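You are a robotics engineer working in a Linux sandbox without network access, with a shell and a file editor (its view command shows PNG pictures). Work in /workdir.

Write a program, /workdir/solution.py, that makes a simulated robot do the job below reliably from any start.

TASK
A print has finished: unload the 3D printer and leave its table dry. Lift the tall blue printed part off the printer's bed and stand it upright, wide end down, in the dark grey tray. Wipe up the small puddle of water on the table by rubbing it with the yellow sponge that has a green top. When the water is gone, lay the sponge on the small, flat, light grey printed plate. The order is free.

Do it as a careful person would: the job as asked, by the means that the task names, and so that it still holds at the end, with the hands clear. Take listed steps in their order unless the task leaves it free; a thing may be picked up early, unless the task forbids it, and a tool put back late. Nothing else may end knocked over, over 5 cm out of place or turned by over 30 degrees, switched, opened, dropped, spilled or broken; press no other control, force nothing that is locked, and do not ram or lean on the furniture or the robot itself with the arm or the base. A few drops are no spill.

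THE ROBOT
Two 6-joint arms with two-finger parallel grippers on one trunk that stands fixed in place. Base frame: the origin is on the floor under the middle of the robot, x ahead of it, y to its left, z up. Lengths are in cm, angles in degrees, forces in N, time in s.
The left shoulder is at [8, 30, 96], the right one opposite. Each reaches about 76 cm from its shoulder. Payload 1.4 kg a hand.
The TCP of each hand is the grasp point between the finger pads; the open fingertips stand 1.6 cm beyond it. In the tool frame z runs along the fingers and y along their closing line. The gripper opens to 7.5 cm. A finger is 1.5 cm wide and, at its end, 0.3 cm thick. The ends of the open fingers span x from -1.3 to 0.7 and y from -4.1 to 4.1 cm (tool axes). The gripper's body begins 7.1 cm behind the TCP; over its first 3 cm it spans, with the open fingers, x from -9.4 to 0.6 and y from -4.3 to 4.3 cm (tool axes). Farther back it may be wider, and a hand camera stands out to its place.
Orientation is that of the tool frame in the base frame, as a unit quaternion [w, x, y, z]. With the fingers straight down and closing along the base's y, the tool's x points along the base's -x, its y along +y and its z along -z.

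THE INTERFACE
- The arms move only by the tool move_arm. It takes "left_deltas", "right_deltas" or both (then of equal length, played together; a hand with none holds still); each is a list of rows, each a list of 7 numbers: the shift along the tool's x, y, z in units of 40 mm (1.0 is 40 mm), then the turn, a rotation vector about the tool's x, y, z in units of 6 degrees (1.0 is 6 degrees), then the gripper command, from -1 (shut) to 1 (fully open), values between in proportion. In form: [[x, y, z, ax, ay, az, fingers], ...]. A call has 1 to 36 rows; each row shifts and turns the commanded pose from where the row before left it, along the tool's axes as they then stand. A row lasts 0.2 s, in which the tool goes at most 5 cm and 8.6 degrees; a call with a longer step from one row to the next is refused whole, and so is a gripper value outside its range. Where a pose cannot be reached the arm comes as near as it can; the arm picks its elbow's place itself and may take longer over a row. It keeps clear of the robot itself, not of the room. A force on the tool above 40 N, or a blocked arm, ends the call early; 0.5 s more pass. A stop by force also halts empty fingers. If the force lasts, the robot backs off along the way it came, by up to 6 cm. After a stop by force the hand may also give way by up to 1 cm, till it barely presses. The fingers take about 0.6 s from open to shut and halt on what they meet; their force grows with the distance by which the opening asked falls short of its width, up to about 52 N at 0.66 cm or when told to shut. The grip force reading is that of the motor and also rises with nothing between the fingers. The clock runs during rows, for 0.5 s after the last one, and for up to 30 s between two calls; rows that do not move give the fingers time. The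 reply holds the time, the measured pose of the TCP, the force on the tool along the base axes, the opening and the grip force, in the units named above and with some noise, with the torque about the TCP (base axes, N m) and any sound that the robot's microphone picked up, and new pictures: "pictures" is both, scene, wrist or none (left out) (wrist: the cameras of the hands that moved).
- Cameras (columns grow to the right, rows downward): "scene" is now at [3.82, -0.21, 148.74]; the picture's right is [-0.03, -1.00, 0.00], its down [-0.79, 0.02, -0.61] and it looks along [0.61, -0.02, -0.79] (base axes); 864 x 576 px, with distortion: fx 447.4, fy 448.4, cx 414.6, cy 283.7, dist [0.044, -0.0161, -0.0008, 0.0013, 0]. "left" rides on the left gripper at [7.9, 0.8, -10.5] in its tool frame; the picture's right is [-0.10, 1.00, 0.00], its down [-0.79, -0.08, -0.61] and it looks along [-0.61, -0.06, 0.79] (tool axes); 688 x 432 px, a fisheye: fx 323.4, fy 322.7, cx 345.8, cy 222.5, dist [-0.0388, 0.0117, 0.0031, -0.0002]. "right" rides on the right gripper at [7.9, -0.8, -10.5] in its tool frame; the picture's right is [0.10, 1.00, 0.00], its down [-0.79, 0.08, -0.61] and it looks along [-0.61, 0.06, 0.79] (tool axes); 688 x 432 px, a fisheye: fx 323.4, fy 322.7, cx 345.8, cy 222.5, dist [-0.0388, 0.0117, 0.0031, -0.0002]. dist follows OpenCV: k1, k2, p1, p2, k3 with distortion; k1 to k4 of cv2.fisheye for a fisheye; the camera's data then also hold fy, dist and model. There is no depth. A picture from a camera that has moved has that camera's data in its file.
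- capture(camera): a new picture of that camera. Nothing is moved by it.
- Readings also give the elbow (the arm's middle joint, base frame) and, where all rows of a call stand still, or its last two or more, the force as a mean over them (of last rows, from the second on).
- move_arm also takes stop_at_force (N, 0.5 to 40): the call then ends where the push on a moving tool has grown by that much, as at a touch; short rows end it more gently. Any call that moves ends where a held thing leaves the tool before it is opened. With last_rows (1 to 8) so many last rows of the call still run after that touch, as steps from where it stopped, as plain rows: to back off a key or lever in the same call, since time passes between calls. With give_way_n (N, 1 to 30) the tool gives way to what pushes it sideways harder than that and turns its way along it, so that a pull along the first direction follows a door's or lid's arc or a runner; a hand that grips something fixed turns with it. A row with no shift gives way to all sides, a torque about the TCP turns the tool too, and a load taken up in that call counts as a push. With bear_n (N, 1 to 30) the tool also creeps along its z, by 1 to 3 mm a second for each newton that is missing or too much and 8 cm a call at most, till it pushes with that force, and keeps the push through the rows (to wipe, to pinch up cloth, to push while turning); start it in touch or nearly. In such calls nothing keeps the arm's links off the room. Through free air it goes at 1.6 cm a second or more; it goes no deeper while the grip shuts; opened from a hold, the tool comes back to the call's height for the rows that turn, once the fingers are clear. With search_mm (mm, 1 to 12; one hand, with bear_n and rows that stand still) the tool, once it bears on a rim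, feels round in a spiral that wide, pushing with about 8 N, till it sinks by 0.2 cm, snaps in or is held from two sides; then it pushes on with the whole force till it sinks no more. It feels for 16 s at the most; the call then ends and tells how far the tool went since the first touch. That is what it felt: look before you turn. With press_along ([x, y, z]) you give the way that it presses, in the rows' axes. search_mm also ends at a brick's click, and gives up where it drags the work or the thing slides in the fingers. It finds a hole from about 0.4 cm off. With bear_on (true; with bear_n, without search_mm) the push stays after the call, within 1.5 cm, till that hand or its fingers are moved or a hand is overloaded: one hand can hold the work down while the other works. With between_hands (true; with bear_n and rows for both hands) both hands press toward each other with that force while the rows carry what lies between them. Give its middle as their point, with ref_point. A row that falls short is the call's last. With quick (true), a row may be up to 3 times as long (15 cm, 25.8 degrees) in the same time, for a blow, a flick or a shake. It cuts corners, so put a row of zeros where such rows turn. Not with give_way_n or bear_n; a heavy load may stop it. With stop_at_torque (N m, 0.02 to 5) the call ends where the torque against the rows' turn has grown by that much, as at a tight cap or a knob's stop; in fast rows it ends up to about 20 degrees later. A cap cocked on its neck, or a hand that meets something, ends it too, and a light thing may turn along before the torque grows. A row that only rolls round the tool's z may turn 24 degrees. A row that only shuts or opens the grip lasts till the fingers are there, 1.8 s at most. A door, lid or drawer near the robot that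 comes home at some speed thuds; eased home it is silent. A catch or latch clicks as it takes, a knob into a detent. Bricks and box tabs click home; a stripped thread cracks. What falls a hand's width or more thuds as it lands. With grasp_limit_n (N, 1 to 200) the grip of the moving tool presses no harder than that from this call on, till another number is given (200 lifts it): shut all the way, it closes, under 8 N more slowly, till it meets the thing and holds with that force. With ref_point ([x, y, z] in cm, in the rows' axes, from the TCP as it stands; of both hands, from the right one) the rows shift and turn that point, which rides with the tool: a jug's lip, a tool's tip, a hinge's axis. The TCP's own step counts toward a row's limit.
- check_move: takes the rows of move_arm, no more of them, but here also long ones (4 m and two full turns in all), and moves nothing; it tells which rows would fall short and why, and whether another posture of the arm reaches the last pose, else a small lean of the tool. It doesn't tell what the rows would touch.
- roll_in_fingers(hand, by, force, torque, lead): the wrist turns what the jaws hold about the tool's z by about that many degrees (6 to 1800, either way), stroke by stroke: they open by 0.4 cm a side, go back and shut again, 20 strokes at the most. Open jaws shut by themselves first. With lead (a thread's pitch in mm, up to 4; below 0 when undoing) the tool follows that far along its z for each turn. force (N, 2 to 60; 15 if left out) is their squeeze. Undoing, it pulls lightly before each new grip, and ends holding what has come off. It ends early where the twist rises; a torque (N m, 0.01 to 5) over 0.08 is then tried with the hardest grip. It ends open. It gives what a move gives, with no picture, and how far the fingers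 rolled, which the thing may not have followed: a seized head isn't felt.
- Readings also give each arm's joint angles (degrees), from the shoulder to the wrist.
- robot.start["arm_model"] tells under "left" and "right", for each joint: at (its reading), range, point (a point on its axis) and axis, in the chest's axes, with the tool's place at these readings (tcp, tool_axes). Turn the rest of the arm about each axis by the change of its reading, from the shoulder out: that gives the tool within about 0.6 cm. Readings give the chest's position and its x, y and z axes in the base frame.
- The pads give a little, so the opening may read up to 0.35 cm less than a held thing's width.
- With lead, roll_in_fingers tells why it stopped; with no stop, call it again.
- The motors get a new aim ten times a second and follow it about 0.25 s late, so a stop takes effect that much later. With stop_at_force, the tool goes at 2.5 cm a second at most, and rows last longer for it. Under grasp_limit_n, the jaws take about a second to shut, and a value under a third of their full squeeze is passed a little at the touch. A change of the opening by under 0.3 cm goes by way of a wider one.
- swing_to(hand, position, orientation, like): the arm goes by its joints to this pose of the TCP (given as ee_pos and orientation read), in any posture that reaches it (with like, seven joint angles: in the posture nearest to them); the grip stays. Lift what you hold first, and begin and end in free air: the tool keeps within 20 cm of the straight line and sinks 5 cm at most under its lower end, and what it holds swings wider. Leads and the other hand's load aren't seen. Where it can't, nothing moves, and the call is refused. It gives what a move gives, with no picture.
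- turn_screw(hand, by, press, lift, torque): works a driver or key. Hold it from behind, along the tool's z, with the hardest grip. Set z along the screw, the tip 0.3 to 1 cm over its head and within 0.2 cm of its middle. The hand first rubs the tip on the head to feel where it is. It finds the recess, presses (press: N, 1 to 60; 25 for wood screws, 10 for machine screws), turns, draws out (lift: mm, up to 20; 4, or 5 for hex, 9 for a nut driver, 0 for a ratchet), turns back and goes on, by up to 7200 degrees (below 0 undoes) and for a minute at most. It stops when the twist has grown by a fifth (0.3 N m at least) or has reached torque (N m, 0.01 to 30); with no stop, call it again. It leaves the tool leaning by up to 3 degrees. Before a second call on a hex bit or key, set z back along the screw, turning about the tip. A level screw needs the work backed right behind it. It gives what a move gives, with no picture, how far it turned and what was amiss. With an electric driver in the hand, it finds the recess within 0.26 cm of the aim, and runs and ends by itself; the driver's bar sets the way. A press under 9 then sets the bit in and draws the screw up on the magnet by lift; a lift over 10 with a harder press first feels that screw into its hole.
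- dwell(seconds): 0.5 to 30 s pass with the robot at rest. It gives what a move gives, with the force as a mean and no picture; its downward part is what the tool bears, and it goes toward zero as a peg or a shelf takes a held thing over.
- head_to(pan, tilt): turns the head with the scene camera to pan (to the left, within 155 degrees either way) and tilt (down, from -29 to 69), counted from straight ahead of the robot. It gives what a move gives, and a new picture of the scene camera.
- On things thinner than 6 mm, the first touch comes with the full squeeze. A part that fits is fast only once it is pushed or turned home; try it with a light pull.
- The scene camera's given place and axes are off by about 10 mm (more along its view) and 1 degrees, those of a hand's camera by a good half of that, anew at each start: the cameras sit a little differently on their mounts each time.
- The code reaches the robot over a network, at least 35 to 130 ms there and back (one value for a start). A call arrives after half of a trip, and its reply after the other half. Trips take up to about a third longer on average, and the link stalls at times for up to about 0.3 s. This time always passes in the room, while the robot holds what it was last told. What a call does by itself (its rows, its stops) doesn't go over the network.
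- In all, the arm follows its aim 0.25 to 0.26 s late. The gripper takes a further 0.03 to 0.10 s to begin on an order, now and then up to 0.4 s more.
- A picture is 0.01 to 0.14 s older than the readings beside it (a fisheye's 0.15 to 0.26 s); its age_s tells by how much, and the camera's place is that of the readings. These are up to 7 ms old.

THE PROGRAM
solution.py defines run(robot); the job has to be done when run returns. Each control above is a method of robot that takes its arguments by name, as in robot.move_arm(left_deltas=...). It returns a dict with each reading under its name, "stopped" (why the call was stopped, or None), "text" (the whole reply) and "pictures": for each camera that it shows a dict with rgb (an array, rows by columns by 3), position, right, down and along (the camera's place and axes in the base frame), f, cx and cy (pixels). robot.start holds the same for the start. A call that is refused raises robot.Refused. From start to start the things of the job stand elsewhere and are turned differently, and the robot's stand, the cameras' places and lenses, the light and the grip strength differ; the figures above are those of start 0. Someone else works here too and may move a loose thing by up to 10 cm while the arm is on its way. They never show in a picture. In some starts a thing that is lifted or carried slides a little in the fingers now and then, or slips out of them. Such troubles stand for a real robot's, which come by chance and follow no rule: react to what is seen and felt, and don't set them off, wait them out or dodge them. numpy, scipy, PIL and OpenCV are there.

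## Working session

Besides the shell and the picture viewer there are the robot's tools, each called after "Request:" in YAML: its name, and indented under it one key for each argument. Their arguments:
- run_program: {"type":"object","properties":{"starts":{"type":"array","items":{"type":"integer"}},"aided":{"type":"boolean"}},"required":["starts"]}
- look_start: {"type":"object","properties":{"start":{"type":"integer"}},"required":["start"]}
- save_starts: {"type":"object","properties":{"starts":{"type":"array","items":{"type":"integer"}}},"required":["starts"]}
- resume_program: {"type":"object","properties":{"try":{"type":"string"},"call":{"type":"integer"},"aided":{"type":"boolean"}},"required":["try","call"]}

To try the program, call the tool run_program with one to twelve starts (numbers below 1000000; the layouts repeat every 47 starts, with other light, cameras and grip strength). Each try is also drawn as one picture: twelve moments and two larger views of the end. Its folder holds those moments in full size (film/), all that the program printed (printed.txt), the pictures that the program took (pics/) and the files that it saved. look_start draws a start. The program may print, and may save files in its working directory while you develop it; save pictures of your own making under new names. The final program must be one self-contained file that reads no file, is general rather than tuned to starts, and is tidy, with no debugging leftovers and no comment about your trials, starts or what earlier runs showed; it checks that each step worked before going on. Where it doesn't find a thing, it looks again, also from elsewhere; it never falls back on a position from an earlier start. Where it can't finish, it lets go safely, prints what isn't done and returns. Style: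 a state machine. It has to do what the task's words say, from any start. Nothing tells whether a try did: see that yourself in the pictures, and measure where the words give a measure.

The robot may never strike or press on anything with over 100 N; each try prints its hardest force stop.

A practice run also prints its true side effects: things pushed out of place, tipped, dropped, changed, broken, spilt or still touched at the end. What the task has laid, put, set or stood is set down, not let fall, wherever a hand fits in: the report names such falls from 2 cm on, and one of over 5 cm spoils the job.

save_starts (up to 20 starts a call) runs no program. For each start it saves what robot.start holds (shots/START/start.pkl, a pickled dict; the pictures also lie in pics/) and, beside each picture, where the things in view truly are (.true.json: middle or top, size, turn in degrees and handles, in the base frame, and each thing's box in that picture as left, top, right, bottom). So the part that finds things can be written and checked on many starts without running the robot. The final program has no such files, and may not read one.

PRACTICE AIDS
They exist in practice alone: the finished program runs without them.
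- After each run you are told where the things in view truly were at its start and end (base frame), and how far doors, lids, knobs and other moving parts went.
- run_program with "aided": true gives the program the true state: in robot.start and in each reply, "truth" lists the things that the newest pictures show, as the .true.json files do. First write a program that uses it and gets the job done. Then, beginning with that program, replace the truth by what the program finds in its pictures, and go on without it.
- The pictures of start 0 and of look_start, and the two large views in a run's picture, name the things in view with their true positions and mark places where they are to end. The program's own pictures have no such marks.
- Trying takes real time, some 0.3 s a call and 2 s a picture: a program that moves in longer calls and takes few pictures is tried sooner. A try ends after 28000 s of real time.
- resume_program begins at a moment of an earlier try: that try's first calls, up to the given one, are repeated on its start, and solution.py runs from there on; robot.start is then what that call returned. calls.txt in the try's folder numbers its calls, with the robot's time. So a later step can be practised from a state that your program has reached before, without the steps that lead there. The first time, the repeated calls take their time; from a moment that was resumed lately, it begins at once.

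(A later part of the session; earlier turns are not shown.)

View /workdir/dev/sp_074.jpg

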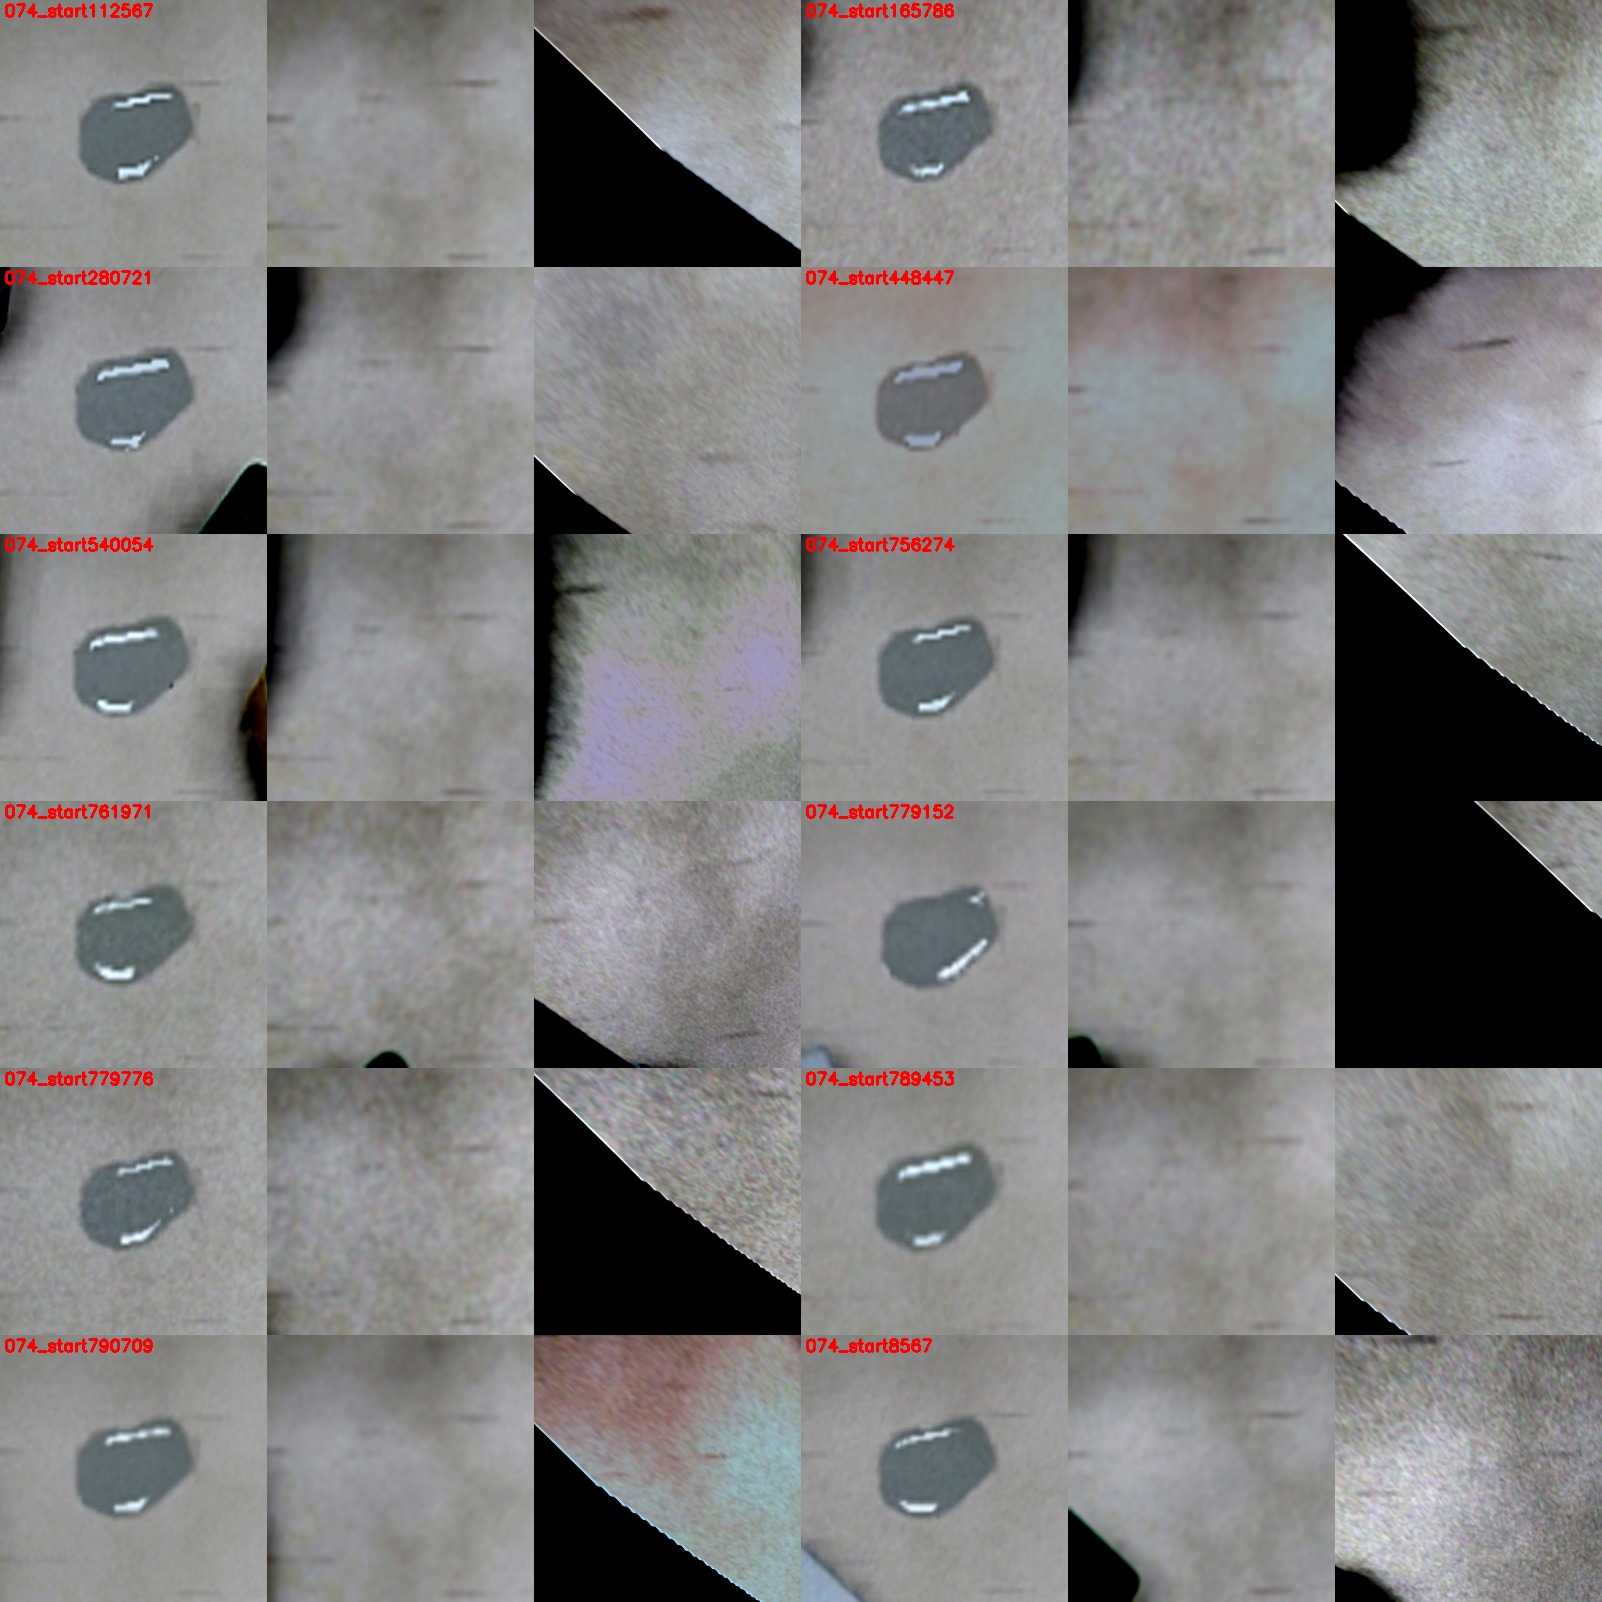

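View /workdir/dev/z.jpg

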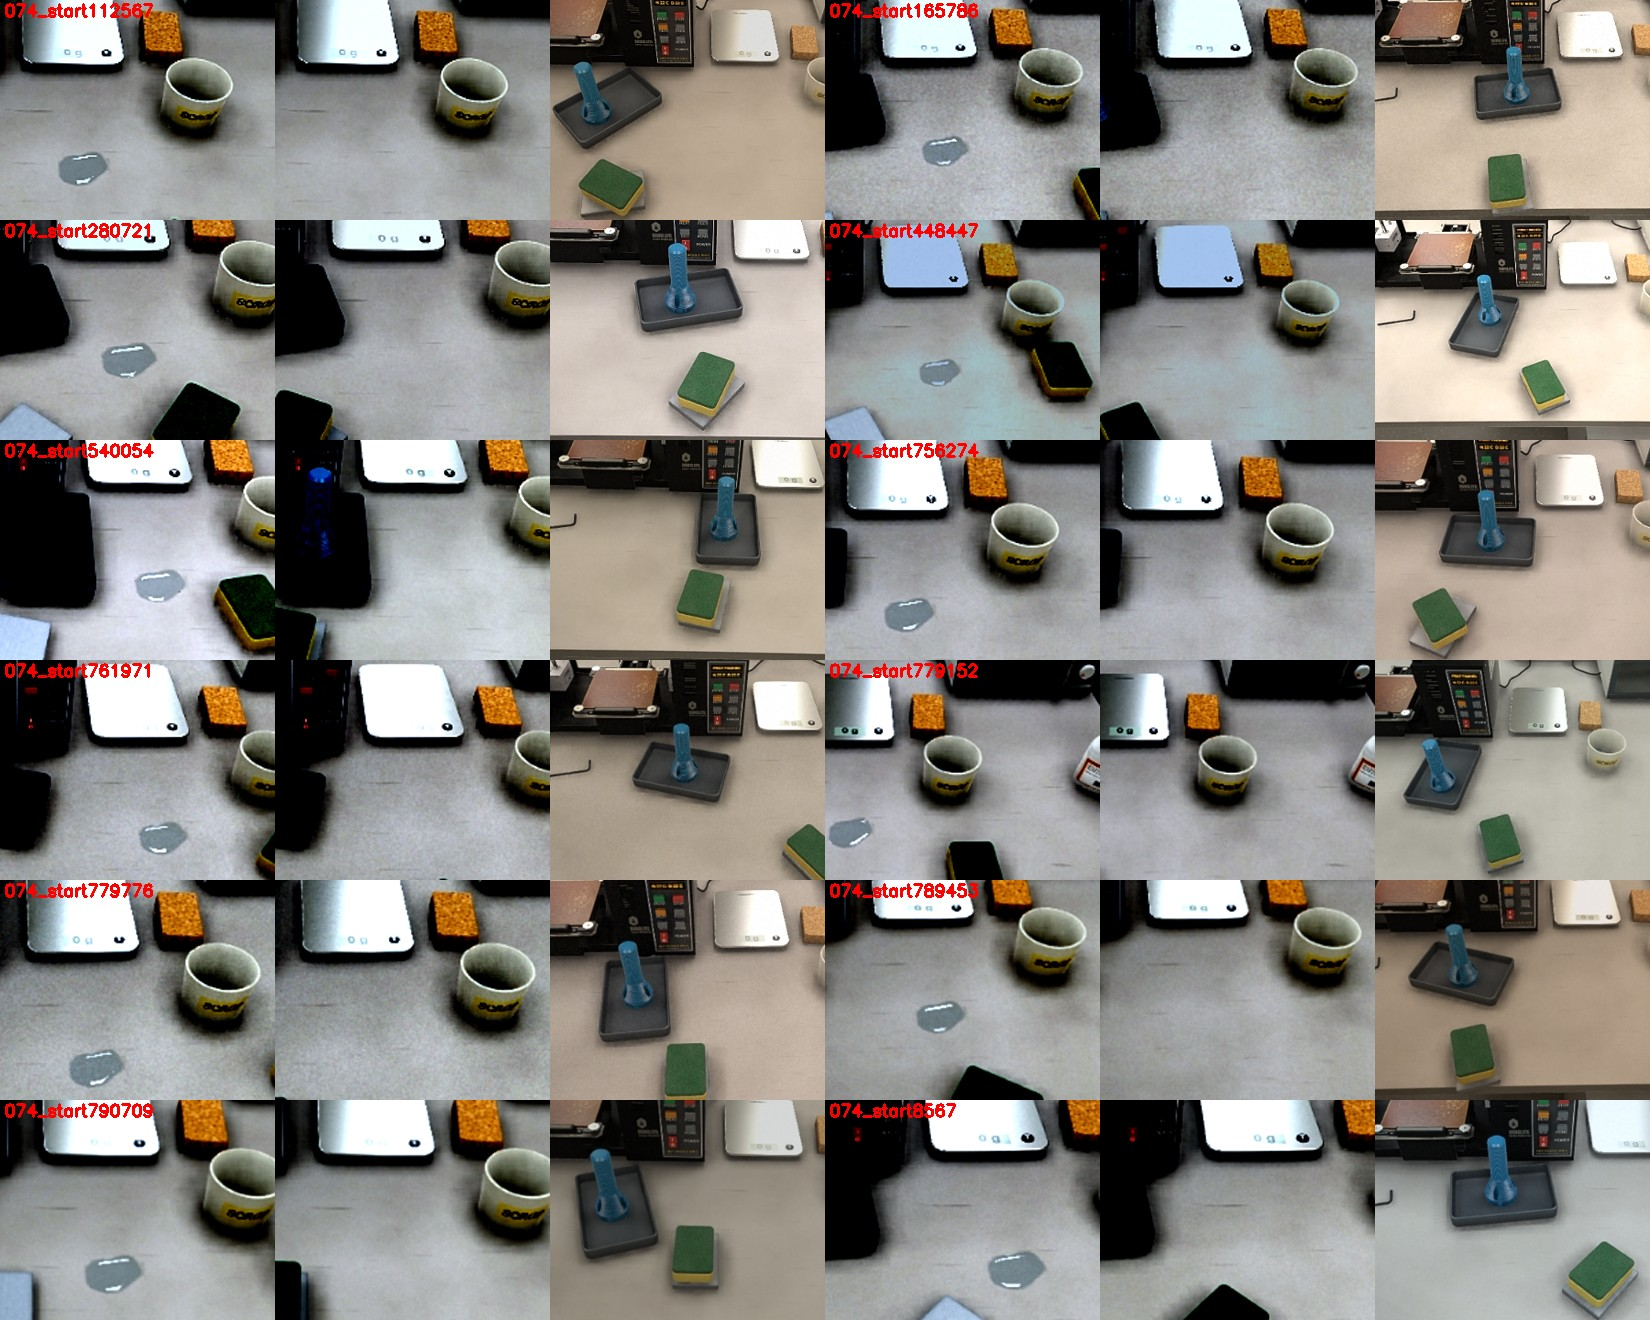

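View /workdir/runs/074_start112567/film.png

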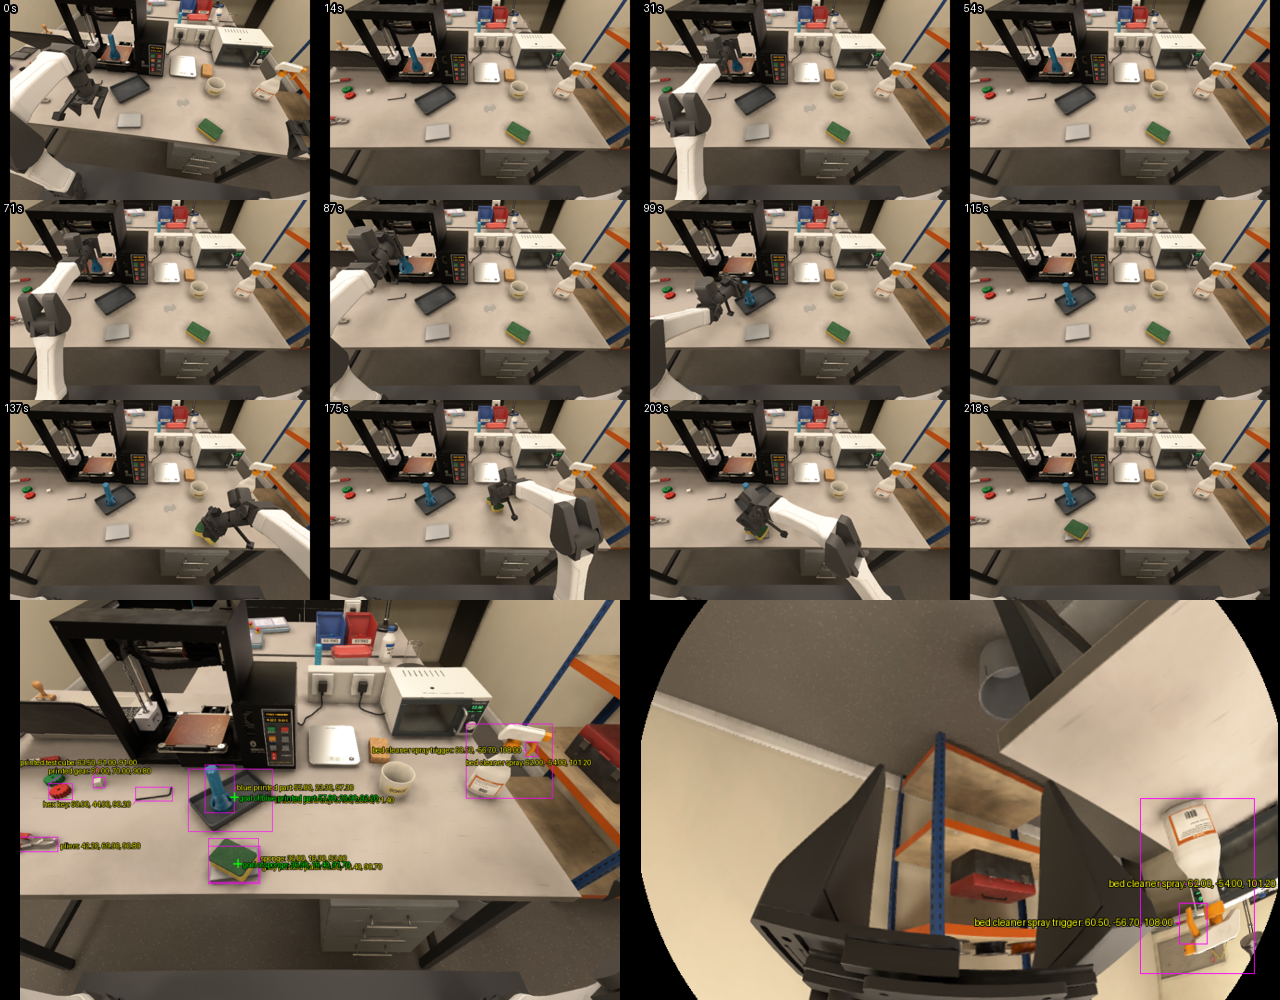

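```bash
cd /workdir; sed -n 1,640p solution.py
```

```text
"""Unload the 3D printer and wipe its table dry.

The left hand stands the blue part in the tray. The right hand wipes up the water with the sponge
and lays the sponge on the grey plate. The head camera finds the things, the hand cameras measure
them from close by, and a state machine chooses each next step from what is seen and felt.
Lengths are in cm and angles in degrees, in the base frame unless said otherwise.
"""
from collections import Counter
from dataclasses import dataclass
from enum import Enum, auto
from itertools import product

import cv2
import numpy as np
from scipy.optimize import least_squares
from scipy.spatial.distance import cdist
from scipy.spatial.transform import Rotation

UP = np.array([0.0, 0.0, 1.0])

# The workplace
TABLE_Z = 90.0
TABLE_TINT = np.array([1.0, 0.94, 0.87])
BED_Z = TABLE_Z + 8.9
WORK_AREA = (24.0, 88.0, -68.0, 58.0)           # x from, x to, y from, y to
FREE_TABLE_END = 79.0                           # x beyond which machines stand
PRINTER_FRONT = 8.0                             # a hand on the table stays this far short of the part on the bed
CELL = 0.25                                     # grid of the views from above
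TRAY_FLOOR = 0.4
STEM_RADIUS = 1.55
PART_MIDDLE = 5.3                               # height of the middle of the part's outline

# The robot; points are in tool axes
UPPER_ARM, FOREARM, WRIST_LINK = 26.4, 25.2, 7.4
LEAST_SPARE = 0.7                               # reach to spare, below which the force reading runs wild
NEARLY_STRAIGHT = 2.0                           # and below which the arm sways
WRIST = np.array([-4.4, 0.0, -16.6])
FINGERTIP = np.array([0.7, 3.9, 1.6])           # of the open hand
HAND_CAMERA = np.array([[7.9, 0.0, -11.0], [8.1, 0.0, -12.5]])
HAND_CAMERA_RADIUS = 1.9                        # of the balls round those points that cover the camera
FULL_OPENING = 7.5
ROW_TIME, ROW_SHIFT, ROW_TURN, ROWS_PER_CALL = 0.2, 4.0, 6.0, 36

# Where to look from: the head's pan and tilt, then x, y and heading of the raised left hand
HEAD_ANGLES = ((0, 47), (-22, 52), (22, 42), (0, 62))
LOOKOUTS = ((32, 0, -45), (26, 20, -20), (40, 30, 0))

# The job; speeds are in cm/s, forces in N and areas in cm2
FAST, STEADY, SLOW, GENTLE = 16.0, 9.0, 4.0, 1.5
HOVER, SINK_STEP = 6.0, 0.6                     # a load is set down from this height, in such steps
TRAVEL_Z, LOOKOUT_Z = TABLE_Z + 13.0, TABLE_Z + 24.0
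PART_GRIP_HEIGHT, PART_FETCH_HEIGHT = 11.2, 7.8
PART_LOOSE_HEIGHT = 12.8                        # gripped higher than this, the part is held by too little of it
PART_GRIP_LEAN = (72, 104)
GRIP_DEPTH = (-0.7, 1.15)                       # how far beyond the TCP the stem's axis may lie
PICK_UP_OPENING = 5.8                           # of the fingers round a fallen part
PART_LIFT, DRAW_OUT = 4.0, 14.0                 # the part's way out of the printer
CREEP = 0.8                                     # how far the soft arm gives way outward as its load touches down
SPONGE_GRIP_HEIGHT = 2.2
SPONGE_HOLD_WIDTH = 2.8                         # a narrower grip has the sponge only by its edge or on its side
PART_GRIP_FORCE, PINCH_FORCE, SPONGE_GRIP_FORCE = 200, 15, 12
PUDDLE_AREA, DROP_AREA = 9.0, 2.0               # least wet areas, before and after wiping
WET_CONTRAST, SPECK_CONTRAST = 0.035, 0.015     # how much darker than the table these are, and smaller specks
WIPE_RADIUS = 8.0                               # how far from the puddle's middle drops are looked for
WIPE_OVERLAP = 2.8                              # how far the sponge's outline has to pass the water's edge
WIPE_MARGIN = (-1.0, 1.3)                       # least and most that this outline keeps from things
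FARTHEST_MOVE = 14.0                            # how far a loose thing may lie from where it was last seen
ATTEMPTS, SETBACKS = 6, 20                      # tries at one step, and failed steps in all


class StepFailed(Exception):
    """A step did not have the result that it should have."""


# ---------------------------------------------------------------- geometry

def unit(v):
    return v / np.linalg.norm(v, axis=-1, keepdims=True)


def turn(rotvec):
    return Rotation.from_rotvec(np.asarray(rotvec, float), degrees=True).as_matrix()


def rotvec(matrix):
    return Rotation.from_matrix(matrix).as_rotvec(degrees=True)


def arccos(cosine):
    return float(np.degrees(np.arccos(np.clip(cosine, -1, 1))))


def bearing(v):
    return float(np.degrees(np.arctan2(v[1], v[0])))


def towards(heading):
    return turn(UP * heading)[:, 0]


def wrap(angle, period=360.0):
    return (angle + period / 2) % period - period / 2


def flat_distance(a, b):
    return float(np.hypot(a[0] - b[0], a[1] - b[1]))


def at_height(point, z):
    return np.array([point[0], point[1], z])


def swing(a, b):
    """The least rotation that takes the direction a to b."""
    return Rotation.align_vectors([b], [a])[0].as_matrix()


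def tool_axes(heading, lean):
    """Fingers down at lean 0 and level at lean 90, closing level, the camera on the lower side."""
    return turn(UP * heading) @ turn([0, -lean, 0]) @ np.diag([-1.0, 1.0, -1.0])


@dataclass(frozen=True, eq=False)
class Pose:
    """A tool's pose, or a thing's with its origin in the middle of its underside."""
    at: np.ndarray
    axes: np.ndarray

    @staticmethod
    def upright(at, yaw=0.0):
        return Pose(np.asarray(at, float), turn(UP * yaw))

    @property
    def yaw(self):
        return bearing(self.axes[:, 0])

    @property
    def tilt(self):
        return arccos(self.axes[2, 2])

    def place(self, points):
        return np.asarray(points) @ self.axes.T + self.at

    def local(self, points):
        return (np.asarray(points) - self.at) @ self.axes

    def shifted(self, by):
        return Pose(self.at + by, self.axes)

    def inverse(self):
        return Pose(-self.at @ self.axes, self.axes.T)

    def __matmul__(self, other):
        return Pose(self.place(other.at), self.axes @ other.axes)

    @staticmethod
    def step(values):
        """From a shift and a rotation vector."""
        return Pose(np.asarray(values[:3], float), turn(values[3:]))


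NO_STEP = Pose.step(np.zeros(6))


# ---------------------------------------------------------------- the things' shapes and colours

def ring(length, width, corner, z):
    """Points round a rectangle with round corners; a circle when the corners take up all of it."""
    angle = np.radians(np.arange(5, 360, 10))
    c, s = np.cos(angle), np.sin(angle)
    return np.column_stack([np.sign(c) * (length / 2 - corner) + corner * c,
                            np.sign(s) * (width / 2 - corner) + corner * s, np.full(len(c), z)])


def slab(length, width, height, corner):
    return np.vstack([ring(length, width, corner, z) for z in (0, height)])


def lathe(*profile):
    return np.vstack([ring(2 * r, 2 * r, r, z) for r, z in profile])


def ramp(value, low, high):
    return np.clip((value - low) / (high - low), 0, 1).astype(np.float32)


def part_colour(view):
    r, g, b = cv2.split(view.balanced)
    blue = ramp((np.minimum(b, 1.35 * g) - r - 2) / (b + r + 8), 0.07, 0.21) * ramp((b + 4) / (g + 4), 0.85, 1.0)
    return cv2.morphologyEx(blue, cv2.MORPH_CLOSE, np.ones((7, 3) if view.fisheye else (1, 1)))


def green_colour(view):
    r, g, b = cv2.split(view.tone)
    return ramp(g - np.maximum(r, b), 0.03, 0.11 if view.fisheye else 0.2)


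def sponge_colour(view):
    r, g, b = cv2.split(view.tone)
    return np.maximum(ramp(np.minimum(r, g) - b, 0.15, 0.55) * ramp(g - r, -0.4, -0.25), green_colour(view))


def tray_colour(view):
    return ramp(view.blueness, 0.0, 0.1) * ramp(-view.lightness, 0.3, 0.6) * ramp(view.lightness, -2.4, -1.9)


def plate_colour(view):
    return ramp(view.blueness, 0.02, 0.08 if view.fisheye else 0.09) * ramp(view.lightness, -0.55, -0.2)


@dataclass(frozen=True, eq=False)
class Shape:
    name: str
    size: tuple     # length, width, height
    pieces: tuple   # the corners of the convex pieces that have its colour
    colour: object  # view -> how well each pixel matches, 0 to 1

    @property
    def middle(self):
        return self.size[2] / 2 * UP

    def edges(self, spacing=0.7):
        """Points along the upper edges of the box round it."""
        length, width, height = self.size
        corners = np.array([[-1, -1], [1, -1], [1, 1], [-1, 1], [-1, -1]]) * [length / 2, width / 2]
        sides = [np.linspace(a, b, int(np.linalg.norm(b - a) / spacing) + 2) for a, b in zip(corners, corners[1:])]
        return np.insert(np.vstack(sides), 2, height, axis=1)


PART = Shape("blue part", (6.3, 6.3, 13.8),
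             (lathe((3.15, 0), (3.15, 1.2), (STEM_RADIUS, 5.5)), lathe((STEM_RADIUS, 5.0), (STEM_RADIUS, 13.8))),
             part_colour)
FOOT = Shape("foot of the blue part", (6.3, 6.3, 1.2), PART.pieces[:1], part_colour)
SPONGE = Shape("sponge", (9.0, 6.0, 3.2), (slab(9.0, 6.0, 3.2, 0.8),), sponge_colour)
TRAY = Shape("tray", (20.0, 13.0, 2.8), (slab(20.0, 13.0, 2.8, 1.2),), tray_colour)
PLATE = Shape("plate", (11.0, 7.5, 1.4), (ring(11.0, 7.5, 0.2, 1.4),), plate_colour)
ON_EDGE = Pose.step([0.0, SPONGE.size[2] / 2, SPONGE.size[1] / 2, 90.0, 0.0, 0.0])
ON_ITS_SIDE = Pose.step([-PART_MIDDLE, 0.0, 3.28, 0.0, 97.2, 0.0])     # the fallen part, on its foot's rim and its top
TURNED_OVER = Pose.step([0.0, 0.0, SPONGE.size[2], 180.0, 0.0, 0.0])
BED_EDGE = slab(2.0, 12.0, 4.0, 0.1) + [-5.0, 0.0, -2.7]    # with its clip, as it lies from the part on the bed


# ---------------------------------------------------------------- pictures

class View:
    """A picture with its camera model, and its colours as logarithms of their ratio to the table's."""

    def __init__(self, picture, correction=NO_STEP):
        self.rgb = cv2.GaussianBlur(np.asarray(picture["rgb"], np.float32), (0, 0), 0.7)
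        axes = Rotation.from_matrix(np.column_stack([picture[k] for k in ("right", "down", "along")]))
        self.given = Pose(np.asarray(picture["position"], float), axes.as_matrix())
        self.pose = self.given @ correction
        self.focal = np.array([picture["f"], picture.get("fy", picture["f"])])
        self.centre = np.array([picture["cx"], picture["cy"]])
        self.dist = np.asarray(picture.get("dist", np.zeros(5)), float)
        self.fisheye = picture.get("model") == "fisheye"
        rows, columns = np.indices(self.rgb.shape[:2])
        radius = np.hypot(columns - self.centre[0], rows - self.centre[1]) / self.focal[0]
        self.clear = ((radius < 1.0) | (not self.fisheye)).astype(np.uint8)
        self.balance()

    def balance(self, covered=None):
        """Takes the table's colour from what is in sight of it, leaving out a place that a thing covers."""
        points = grid((36, 66, -45, 45), TABLE_Z, 1.0)
        bare = self.sample(self.clear, points) > 0
        if covered is not None:
            bare &= np.linalg.norm(points - covered, axis=-1) > 10
        table = self.sample(self.rgb, points)[bare]
        sees_table = len(table) > 100
        self.white = light_colour(table if sees_table else self.rgb[self.clear > 0])
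        self.balanced = self.rgb * np.float32(TABLE_TINT * self.white[0] / self.white if sees_table else 1)
        self.tone = np.log((self.rgb + 4) / (self.white + 4)).astype(np.float32)
        self.lightness = self.tone.mean(axis=2)
        self.blueness = self.tone[..., 2] - self.tone[..., 0]

    def bend(self, angle):
        return np.polyval(np.r_[self.dist[3::-1], 1.0], angle ** 2)

    def project(self, points):
        local = self.pose.local(points)
        xy, z = local[..., :2], local[..., 2:]
        if self.fisheye:
            r = np.linalg.norm(xy, axis=-1, keepdims=True) + 1e-9
            angle = np.minimum(np.arctan2(r, z), 1.5)
            return xy / r * angle * self.bend(angle) * self.focal + self.centre
        k1, k2, p1, p2, k3 = self.dist
        xy = xy / np.maximum(z, 1e-3)
        r2 = np.minimum((xy ** 2).sum(axis=-1, keepdims=True), 2.5)
        skew = 2 * xy.prod(axis=-1, keepdims=True) * [p1, p2] + (r2 + 2 * xy ** 2) * [p2, p1]
        return (xy * np.polyval([k3, k2, k1, 1], r2) + skew) * self.focal + self.centre

    def ray(self, pixel):
        xy = (np.asarray(pixel, float) - self.centre) / self.focal
        if self.fisheye:
            angle = r = np.linalg.norm(xy) + 1e-9
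            for _ in range(8):
                angle = r / self.bend(angle)
            return self.pose.axes @ np.r_[xy / r * np.sin(angle), np.cos(angle)]
        xy = cv2.undistortPoints(xy.reshape(1, 1, 2), np.eye(3), self.dist).ravel()
        return self.pose.axes @ unit(np.r_[xy, 1.0])

    def on_level(self, pixel, z):
        ray = self.ray(pixel)
        return self.pose.at + ray * (z - self.pose.at[2]) / min(ray[2], -1e-3)

    def sample(self, image, points):
        return pick(image, self.project(points))

    def outline(self, pieces, pose, spacing=0.4):
        """For each piece: points along its outline as seen from here, and the way on from each."""
        outlines = []
        for piece in pieces:
            rays = pose.place(piece) - self.pose.at
            facing = rays @ swing(UP, unit(unit(rays).mean(axis=0)))
            hull = cv2.convexHull((1000 * facing[:, :2] / facing[:, 2:]).astype(np.float32), returnPoints=False)
            corners = piece[np.r_[hull.ravel(), hull[0]]]
            way = np.r_[0, np.cumsum(np.linalg.norm(np.diff(corners, axis=0), axis=1))]
            steps = np.arange(0, way[-1] - 0.05, spacing)
            outlines.append([np.column_stack([np.interp(steps + ahead, way, c) for c in corners.T])
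                             for ahead in (0, 0.05)])
        return outlines

    def silhouette(self, pieces, pose):
        mask = np.zeros_like(self.clear)
        for points, _ in self.outline(pieces, pose, 0.2):
            cv2.fillPoly(mask, [np.round(self.project(pose.place(points))).astype(np.int32)], 1)
        return mask

    def hide(self, mask, margin):
        self.clear[grow(mask, margin) > 0] = 0

    def hide_balls(self, balls):
        for middle, radius in balls:
            depth = self.pose.local(middle)[2]
            pixel = self.project(middle)
            if depth > 2 * radius and np.abs(pixel).max() < 3000:
                size = self.focal[0] * radius * np.linalg.norm(middle - self.pose.at) / depth ** 2
                cv2.circle(self.clear, tuple(int(v) for v in pixel), int(size), 0, -1)


def light_colour(colours):
    light = colours.sum(axis=1)
    return np.median(colours[light >= 0.7 * np.percentile(light, 80)], axis=0) + 1e-3


def pick(image, pixels):
    pixels = np.clip(pixels, -1e4, 1e4).astype(np.float32)
    return cv2.remap(image, pixels[..., 0], pixels[..., 1], cv2.INTER_LINEAR)


def grow(mask, pixels):
    return cv2.dilate(mask.astype(np.uint8), cv2.getStructuringElement(cv2.MORPH_ELLIPSE, (2 * pixels + 1,) * 2))


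def opened(mask, size):
    return cv2.morphologyEx(mask.astype(np.uint8), cv2.MORPH_OPEN, np.ones((size, size)))


def closed(mask, size):
    return cv2.morphologyEx(mask.astype(np.uint8), cv2.MORPH_CLOSE, np.ones((size, size)))


def within(area, point):
    return area[0] < point[0] < area[1] and area[2] < point[1] < area[3]


def grid(area, z, cell=CELL):
    x, y = np.meshgrid(np.arange(area[0], area[1], cell), np.arange(area[2], area[3], cell), indexing="ij")
    return np.stack([x, y, np.full_like(x, z)], axis=-1)


def patches(mask, least):
    """The connected patches of a mask that have at least so many cells, the largest first."""
    _, labels, stats, _ = cv2.connectedComponentsWithStats(mask.astype(np.uint8))
    areas = stats[1:, cv2.CC_STAT_AREA]
    return [labels == k + 1 for k in np.argsort(-areas)[:12] if areas[k] >= least]


# ---------------------------------------------------------------- finding things

def edge_offsets(view, colour, pixels, outward, search):
    """How far outward of each pixel the colour ends, and whether it clearly does so there."""
    steps = np.arange(-search - 5, search + 6)
    lines = pixels[:, None] + outward[:, None] * steps[:, None]
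    drop = cv2.filter2D(pick(colour, lines), -1, np.array([[1, 2, 2, 0, -2, -2, -1]], np.float32) / 5)
    drop *= cv2.erode(pick(view.clear, lines), np.ones((1, 7), np.uint8))
    each = np.arange(len(pixels))
    rough = 5 + np.argmax((drop * np.exp(-0.5 * (steps / (1.5 * search)) ** 2))[:, 5:-5], axis=1)
    slope = np.linalg.norm(np.gradient(pick(view.rgb, lines), axis=1), axis=2)
    near = np.abs(np.arange(len(steps)) - rough[:, None]) <= 3
    sharp = np.argmax(slope * near, axis=1)
    before, peak, after = (slope[each, sharp + k] for k in (-1, 0, 1))
    between = np.clip(0.5 * (after - before) / np.maximum(2 * peak - before - after, 1e-6), -0.5, 0.5)
    return steps[sharp] + between, drop[each, rough] > 0.3


def fit_outline(view, shape, colour, guess, slack, reach, frame=None):
    """Moves a shape from a guessed pose till its outline lies on the edges of its colour.

    slack: how far the guess may be off along and about the axes of the frame, which are the base's
    through the shape's middle unless given; reach: how far in pixels.
    """
    slack = np.maximum(slack, 1e-3)
    frame = frame or Pose.upright(guess.place(shape.middle))
    held = frame.inverse() @ guess

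    def posed(x):
        return frame @ Pose.step(x * slack) @ held

    def misfit(x):
        gaps = ((view.project(posed(x).place(points)) - targets) * outward).sum(axis=1)
        soft = max(1.0, search / 4)
        return np.r_[0.8 * np.sign(gaps) * soft * np.sqrt(np.log1p((gaps / soft) ** 2)), x]

    x = np.zeros(6)
    for search in (reach, reach, reach * 2 // 3, reach // 3 + 1, 3, 3):
        pose = posed(x)
        points, onward = (np.vstack(v) for v in zip(*view.outline(shape.pieces, pose)))
        pixels = view.project(pose.place(points))
        outward = unit(view.project(pose.place(onward)) - pixels + 1e-9)[:, ::-1] * [1, -1]
        offsets, use = edge_offsets(view, colour, pixels, outward, search)
        use &= pick(view.silhouette(shape.pieces, pose), (pixels + 3 * outward)[None])[0] == 0
        if use.sum() < 12:
            return None
        points, outward, targets = points[use], outward[use], (pixels + outward * offsets[:, None])[use]
        x = least_squares(misfit, x, method="lm", max_nfev=80).x
    return posed(x)


def agreement(view, shape, colour, pose):
    """How much more of the colour lies in the shape than round it, and the share of it in sight."""
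    inside = view.silhouette(shape.pieces, pose)
    margin = max(3, int(0.15 * np.sqrt(inside.sum())))
    around = (grow(inside, margin) > inside) & (view.clear > 0)
    seen = (inside > 0) & (view.clear > 0)
    if min(seen.sum(), around.sum()) < 20:
        return 0.0, 0.0
    return float(colour[seen].mean() - colour[around].mean()), float(seen.sum() / inside.sum())


def best_fit(view, shape, colour, guesses, slack, reach, frame=None, least=0.55):
    """The pose that agrees best with the picture, from any of the guesses; None if none agrees."""
    best, best_score = None, least
    for guess in guesses:
        pose = fit_outline(view, shape, colour, guess, np.asarray(slack, float), reach, frame)
        if pose is not None:
            score, share = agreement(view, shape, colour, pose)
            if score > best_score and share > 0.3:
                best, best_score = pose, score
    return best


def snapped(view, shape, colour, pose, radius):
    """The pose shifted on its level, by about that radius at most, to where it covers most of the colour."""
    middle = pose.place(shape.middle)
    inside = view.silhouette(shape.pieces, pose)
    left, top, width, height = cv2.boundingRect(inside)
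    if not width:
        return pose
    cover = cv2.filter2D((2 * colour - 1) * view.clear, -1, inside[top:top + height, left:left + width],
                         anchor=(0, 0), borderType=cv2.BORDER_CONSTANT)
    shifts = np.stack(np.indices(cover.shape)[::-1], axis=-1) - [left, top]
    near = np.linalg.norm(shifts, axis=-1) < radius * view.focal[0] / np.linalg.norm(middle - view.pose.at)
    return pose.shifted(view.on_level(view.project(middle) + shifts[near][cover[near].argmax()], middle[2]) - middle)


def find_flat(view, shape, expected=None, stance=NO_STEP):
    """The pose of the tray, the plate or the sponge in a picture of the table."""
    length, width, height = shape.size
    colour = shape.colour(view)
    points = grid(WORK_AREA, TABLE_Z + (height if shape is PLATE else stance.place(shape.middle)[2]))
    mask = view.sample(colour * view.clear, points) > 0.5
    mask = opened(closed(mask, 3) | (closed(mask, 41) > view.sample(view.clear, points)), 7)
    green = view.sample(green_colour(view), points)
    guesses, joined = [expected] if expected else [], []
    for patch in patches(mask, 0.4 * length * width / CELL ** 2):
        share = patch.sum() * CELL ** 2 / (length * width)
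        if share > 2.6 or (shape is SPONGE and green[patch].mean() < 0.03):
            continue
        middle, _, yaw = cv2.minAreaRect(points[patch][:, :2].astype(np.float32))
        poses = [Pose.upright([*middle, TABLE_Z], yaw + extra) @ stance for extra in range(0, 180, 15)]
        guesses += poses[::6 if stance is NO_STEP else 3]
        if share > 1.2:     # it may touch something of its own colour
            joined += poses

    def fit(poses):
        least = 0.55 if shape is not PLATE else 0.78 if view.fisheye else 0.63
        return best_fit(view, shape, colour, poses, (3, 3, 0, 0, 0, 20), 7, least=least)

    return fit(guesses) or fit([snapped(view, shape, colour, pose, length / 2) for pose in joined])


def find_sponge(view):
    """The pose of the sponge in a picture of the table, lying flat or standing on a long edge."""
    colour, green = SPONGE.colour(view), green_colour(view)

    def green_top(pose):
        return view.sample(green, pose.place(SPONGE.edges() * [0.8, 0.7, 1])[None]).mean()

    flat = find_flat(view, SPONGE)
    if flat and green_top(flat) > 0.8:
        return flat
    poses = filter(None, (flat, find_flat(view, SPONGE, stance=ON_EDGE)))
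    pose = max(poses, key=lambda p: agreement(view, SPONGE, colour, p)[0], default=None)
    return max((pose, pose @ TURNED_OVER), key=green_top) if pose and pose.tilt > 45 else pose


def levelled(seen, hand):
    """A measured pose turned upright about the hand, whose readings are off by some degrees."""
    righting = rotvec(swing(seen.axes[:, 2], UP))
    righting *= min(1.0, 7.0 / (np.linalg.norm(righting) + 1e-6))
    return Pose.upright(hand.at + turn(righting) @ (seen.at - hand.at), seen.yaw)


def measure_flat(view, shape, expected, hand):
    """The pose of the plate or the sponge in a hand camera's picture."""
    colour = shape.colour(view)
    guesses = [expected] + [snapped(view, shape, colour, expected, radius) for radius in (3, 10)]
    seen = best_fit(view, shape, colour, guesses, (3, 3, 1.2, 4, 4, 12), 24, least=0.78)
    return levelled(seen, hand) if seen and seen.tilt < 20 else None


def find_foot(view, expected):
    """The pose of the part's foot in the head camera's picture, while the hand hides the stem."""
    colour = FOOT.colour(view)
    guess = snapped(view, FOOT, colour, expected, 5)
    view.hide_balls([(guess.place([0, 0, 7]), 4.0)])
    return best_fit(view, FOOT, colour, [guess], (3, 3, 0, 0, 0, 0), 6, least=0.63)


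def on_bed(part):
    return part.at[2] > BED_Z - 4.5


def find_part(view):
    """The pose of the blue part in a picture of the table; beyond the free table it stands on the bed.

    It counts as fallen only if that agrees clearly better with the picture.
    """
    colour = PART.colour(view)
    guesses, fallen = [], []
    for patch in patches(closed((colour > 0.5) * view.clear, 3), 200):
        middle = np.argwhere(patch)[:, ::-1].mean(axis=0)
        base = BED_Z if view.on_level(middle, TABLE_Z + PART_MIDDLE)[0] > FREE_TABLE_END else TABLE_Z
        guesses.append(Pose.upright(at_height(view.on_level(middle, base + PART_MIDDLE), base)))
        spot = at_height(view.on_level(middle, TABLE_Z + ON_ITS_SIDE.place(PART_MIDDLE * UP)[2]), TABLE_Z)
        if within(WORK_AREA, spot) and spot[0] < FREE_TABLE_END:
            fallen += [Pose.upright(spot, yaw) @ ON_ITS_SIDE for yaw in range(0, 360, 24)]
    guesses = [guess for guess in guesses if within(WORK_AREA, guess.at)]
    standing = best_fit(view, PART, colour, guesses, (3, 3, 0, 0, 0, 0), 6)
    least = max(agreement(view, PART, colour, standing)[0] + 0.06 if standing else 0.0, 0.78)
    return best_fit(view, PART, colour, fallen, (3, 3, 0, 0, 0, 20), 7, least=least) or standing


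def measure_fallen(view, expected):
    """The pose of the fallen part in a hand camera's picture."""
    colour = PART.colour(view)
    guesses = [expected] + [snapped(view, PART, colour, expected, radius) for radius in (3, 10)]
    return best_fit(view, PART, colour, guesses, (3, 3, 1.5, 5, 5, 10), 24, least=0.75)


def measure_part(view, expected):
    """The pose of the standing part in a hand camera's picture, which shows it upside down."""
    if on_bed(expected):
        view.hide(view.silhouette([BED_EDGE], expected), 3)
    colour = PART.colour(view)
    top = expected.place([0, 0, PART.size[2]])
    distance = np.linalg.norm(top - view.pose.at)
    guesses = [expected]
    for patch in patches(opened(colour > 0.5, 7), 1500)[:2]:
        rows, columns = np.nonzero(patch)
        end = [columns[rows > rows.max() - 15].mean(), rows.max() - 0.5 * view.focal[0] * STEM_RADIUS / distance]
        guesses.append(expected.shifted(view.pose.at + distance * view.ray(end) - top))
    return best_fit(view, PART, colour, guesses, (3, 3, 3, 5, 5, 0), 24)


def measure_held(view, shape, hand, held, gap):
    """The pose of the thing in the hand, in its camera's picture. The part may have slid or swung between the pads.

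    In the gap between the fingers the sponge is out of shape, and the part's end can be lost in their shadow.
    """
    colour = shape.colour(view)
    if shape is SPONGE:
        view.hide(gap, 5)
        return best_fit(view, shape, colour, [hand @ held], (1.0, 0.3, 1.0, 0, 0, 0), 24, hand)
    view.hide(gap & (view.tone.max(axis=2) < -2.2), 2)
    slid = [hand @ held @ Pose.upright(-way * UP) for way in range(4)]
    swung = [hand @ Pose.step([0, 0, 0, 0, -angle, 0]) @ held for angle in range(-20, 71, 10)]
    for guesses, least in ((slid, 0.82), (swung, 0.72)):
        pose = best_fit(view, shape, colour, guesses, (1.5, 0.2, 0.4, 2, 4, 2), 24, hand, least)
        if pose:
            return pose
    return None


def camera_correction(view, tool, lightness):
    """How far a hand camera sits from its given place, as the open fingertips show."""
    dark = opened(lightness < -0.6, 2)
    tips = tool.place([FINGERTIP, FINGERTIP * [1, -1, 1]])
    found = []
    for column, row in view.project(tips).astype(int):
        top, left = row - 60, column - 50
        fingers = [p for p in patches(dark[top:row + 70, left:column + 50], 200) if p[-1].any()]
        if not fingers or fingers[0][0].any():
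            return None
        rows, columns = np.nonzero(fingers[0])
        found.append([left + columns[rows <= rows.min() + 2].mean() - 0.5, top + rows.min() - 1.0])
    fit = least_squares(lambda shift: (view.project(tips - view.pose.axes @ shift) - found).ravel(), np.zeros(3))
    return Pose(fit.x, np.eye(3)) if np.abs(fit.fun).max() < 3 and np.linalg.norm(fit.x) < 2.5 else None


def excess(values, trusted, size):
    """How far values lie above the median of their neighbours, of which those not trusted count as zero."""
    coded = np.where(trusted, np.clip(128 + 250 * values, 0, 255), 128).astype(np.uint8)
    return values - (cv2.medianBlur(coded, size) - 127.5) / 250


class TableMap:
    """The table from above, as one picture shows it: how much room there is, and where it looks wet.

    Water is darker and bluer than the table and, unlike a shadow, has a sharp rim. Glare spoils the hue
    and the picture's brightest channel, so darkness is read from its dimmest one.
    """

    def __init__(self, view, things):
        self.points = grid(WORK_AREA, TABLE_Z)
        images = view.tone[..., view.white.argmin()], view.lightness, view.blueness, view.rgb.max(axis=2)
        light, grey, blue, peak = (cv2.GaussianBlur(view.sample(image, self.points), (0, 0), 1.2) for image in images)
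        glare = peak > 250
        plain = (view.sample(view.clear, self.points) > 0) & (np.abs(light) < 0.45)
        lit = plain & ~glare & (light > -0.2)
        blue = np.where(glare, 0, blue - (np.median(blue[lit]) if lit.any() else 0))
        table = plain & (np.abs(blue) < 0.12)
        self.dark, self.speckle = -excess(light, table, 49), -excess(grey, True, 15)
        dim, blue = self.dark > WET_CONTRAST, excess(blue, table, 49)
        taken = opened(~plain | (self.dark > 0.24) | (blue < -0.045), 2) | opened((blue > 0.1) & ~dim, 9)
        for shape, pose in things.items():
            taken |= view.sample(view.silhouette(shape.pieces, pose), self.points)
        free = (patches(grow(taken, 5) == 0, 1) or [np.zeros_like(plain)])[0] & (self.points[..., 0] < FREE_TABLE_END)
        inside, outside = (cv2.distanceTransform(np.uint8(grow(free, 5) == k), cv2.DIST_L2, 5) for k in (1, 0))
```

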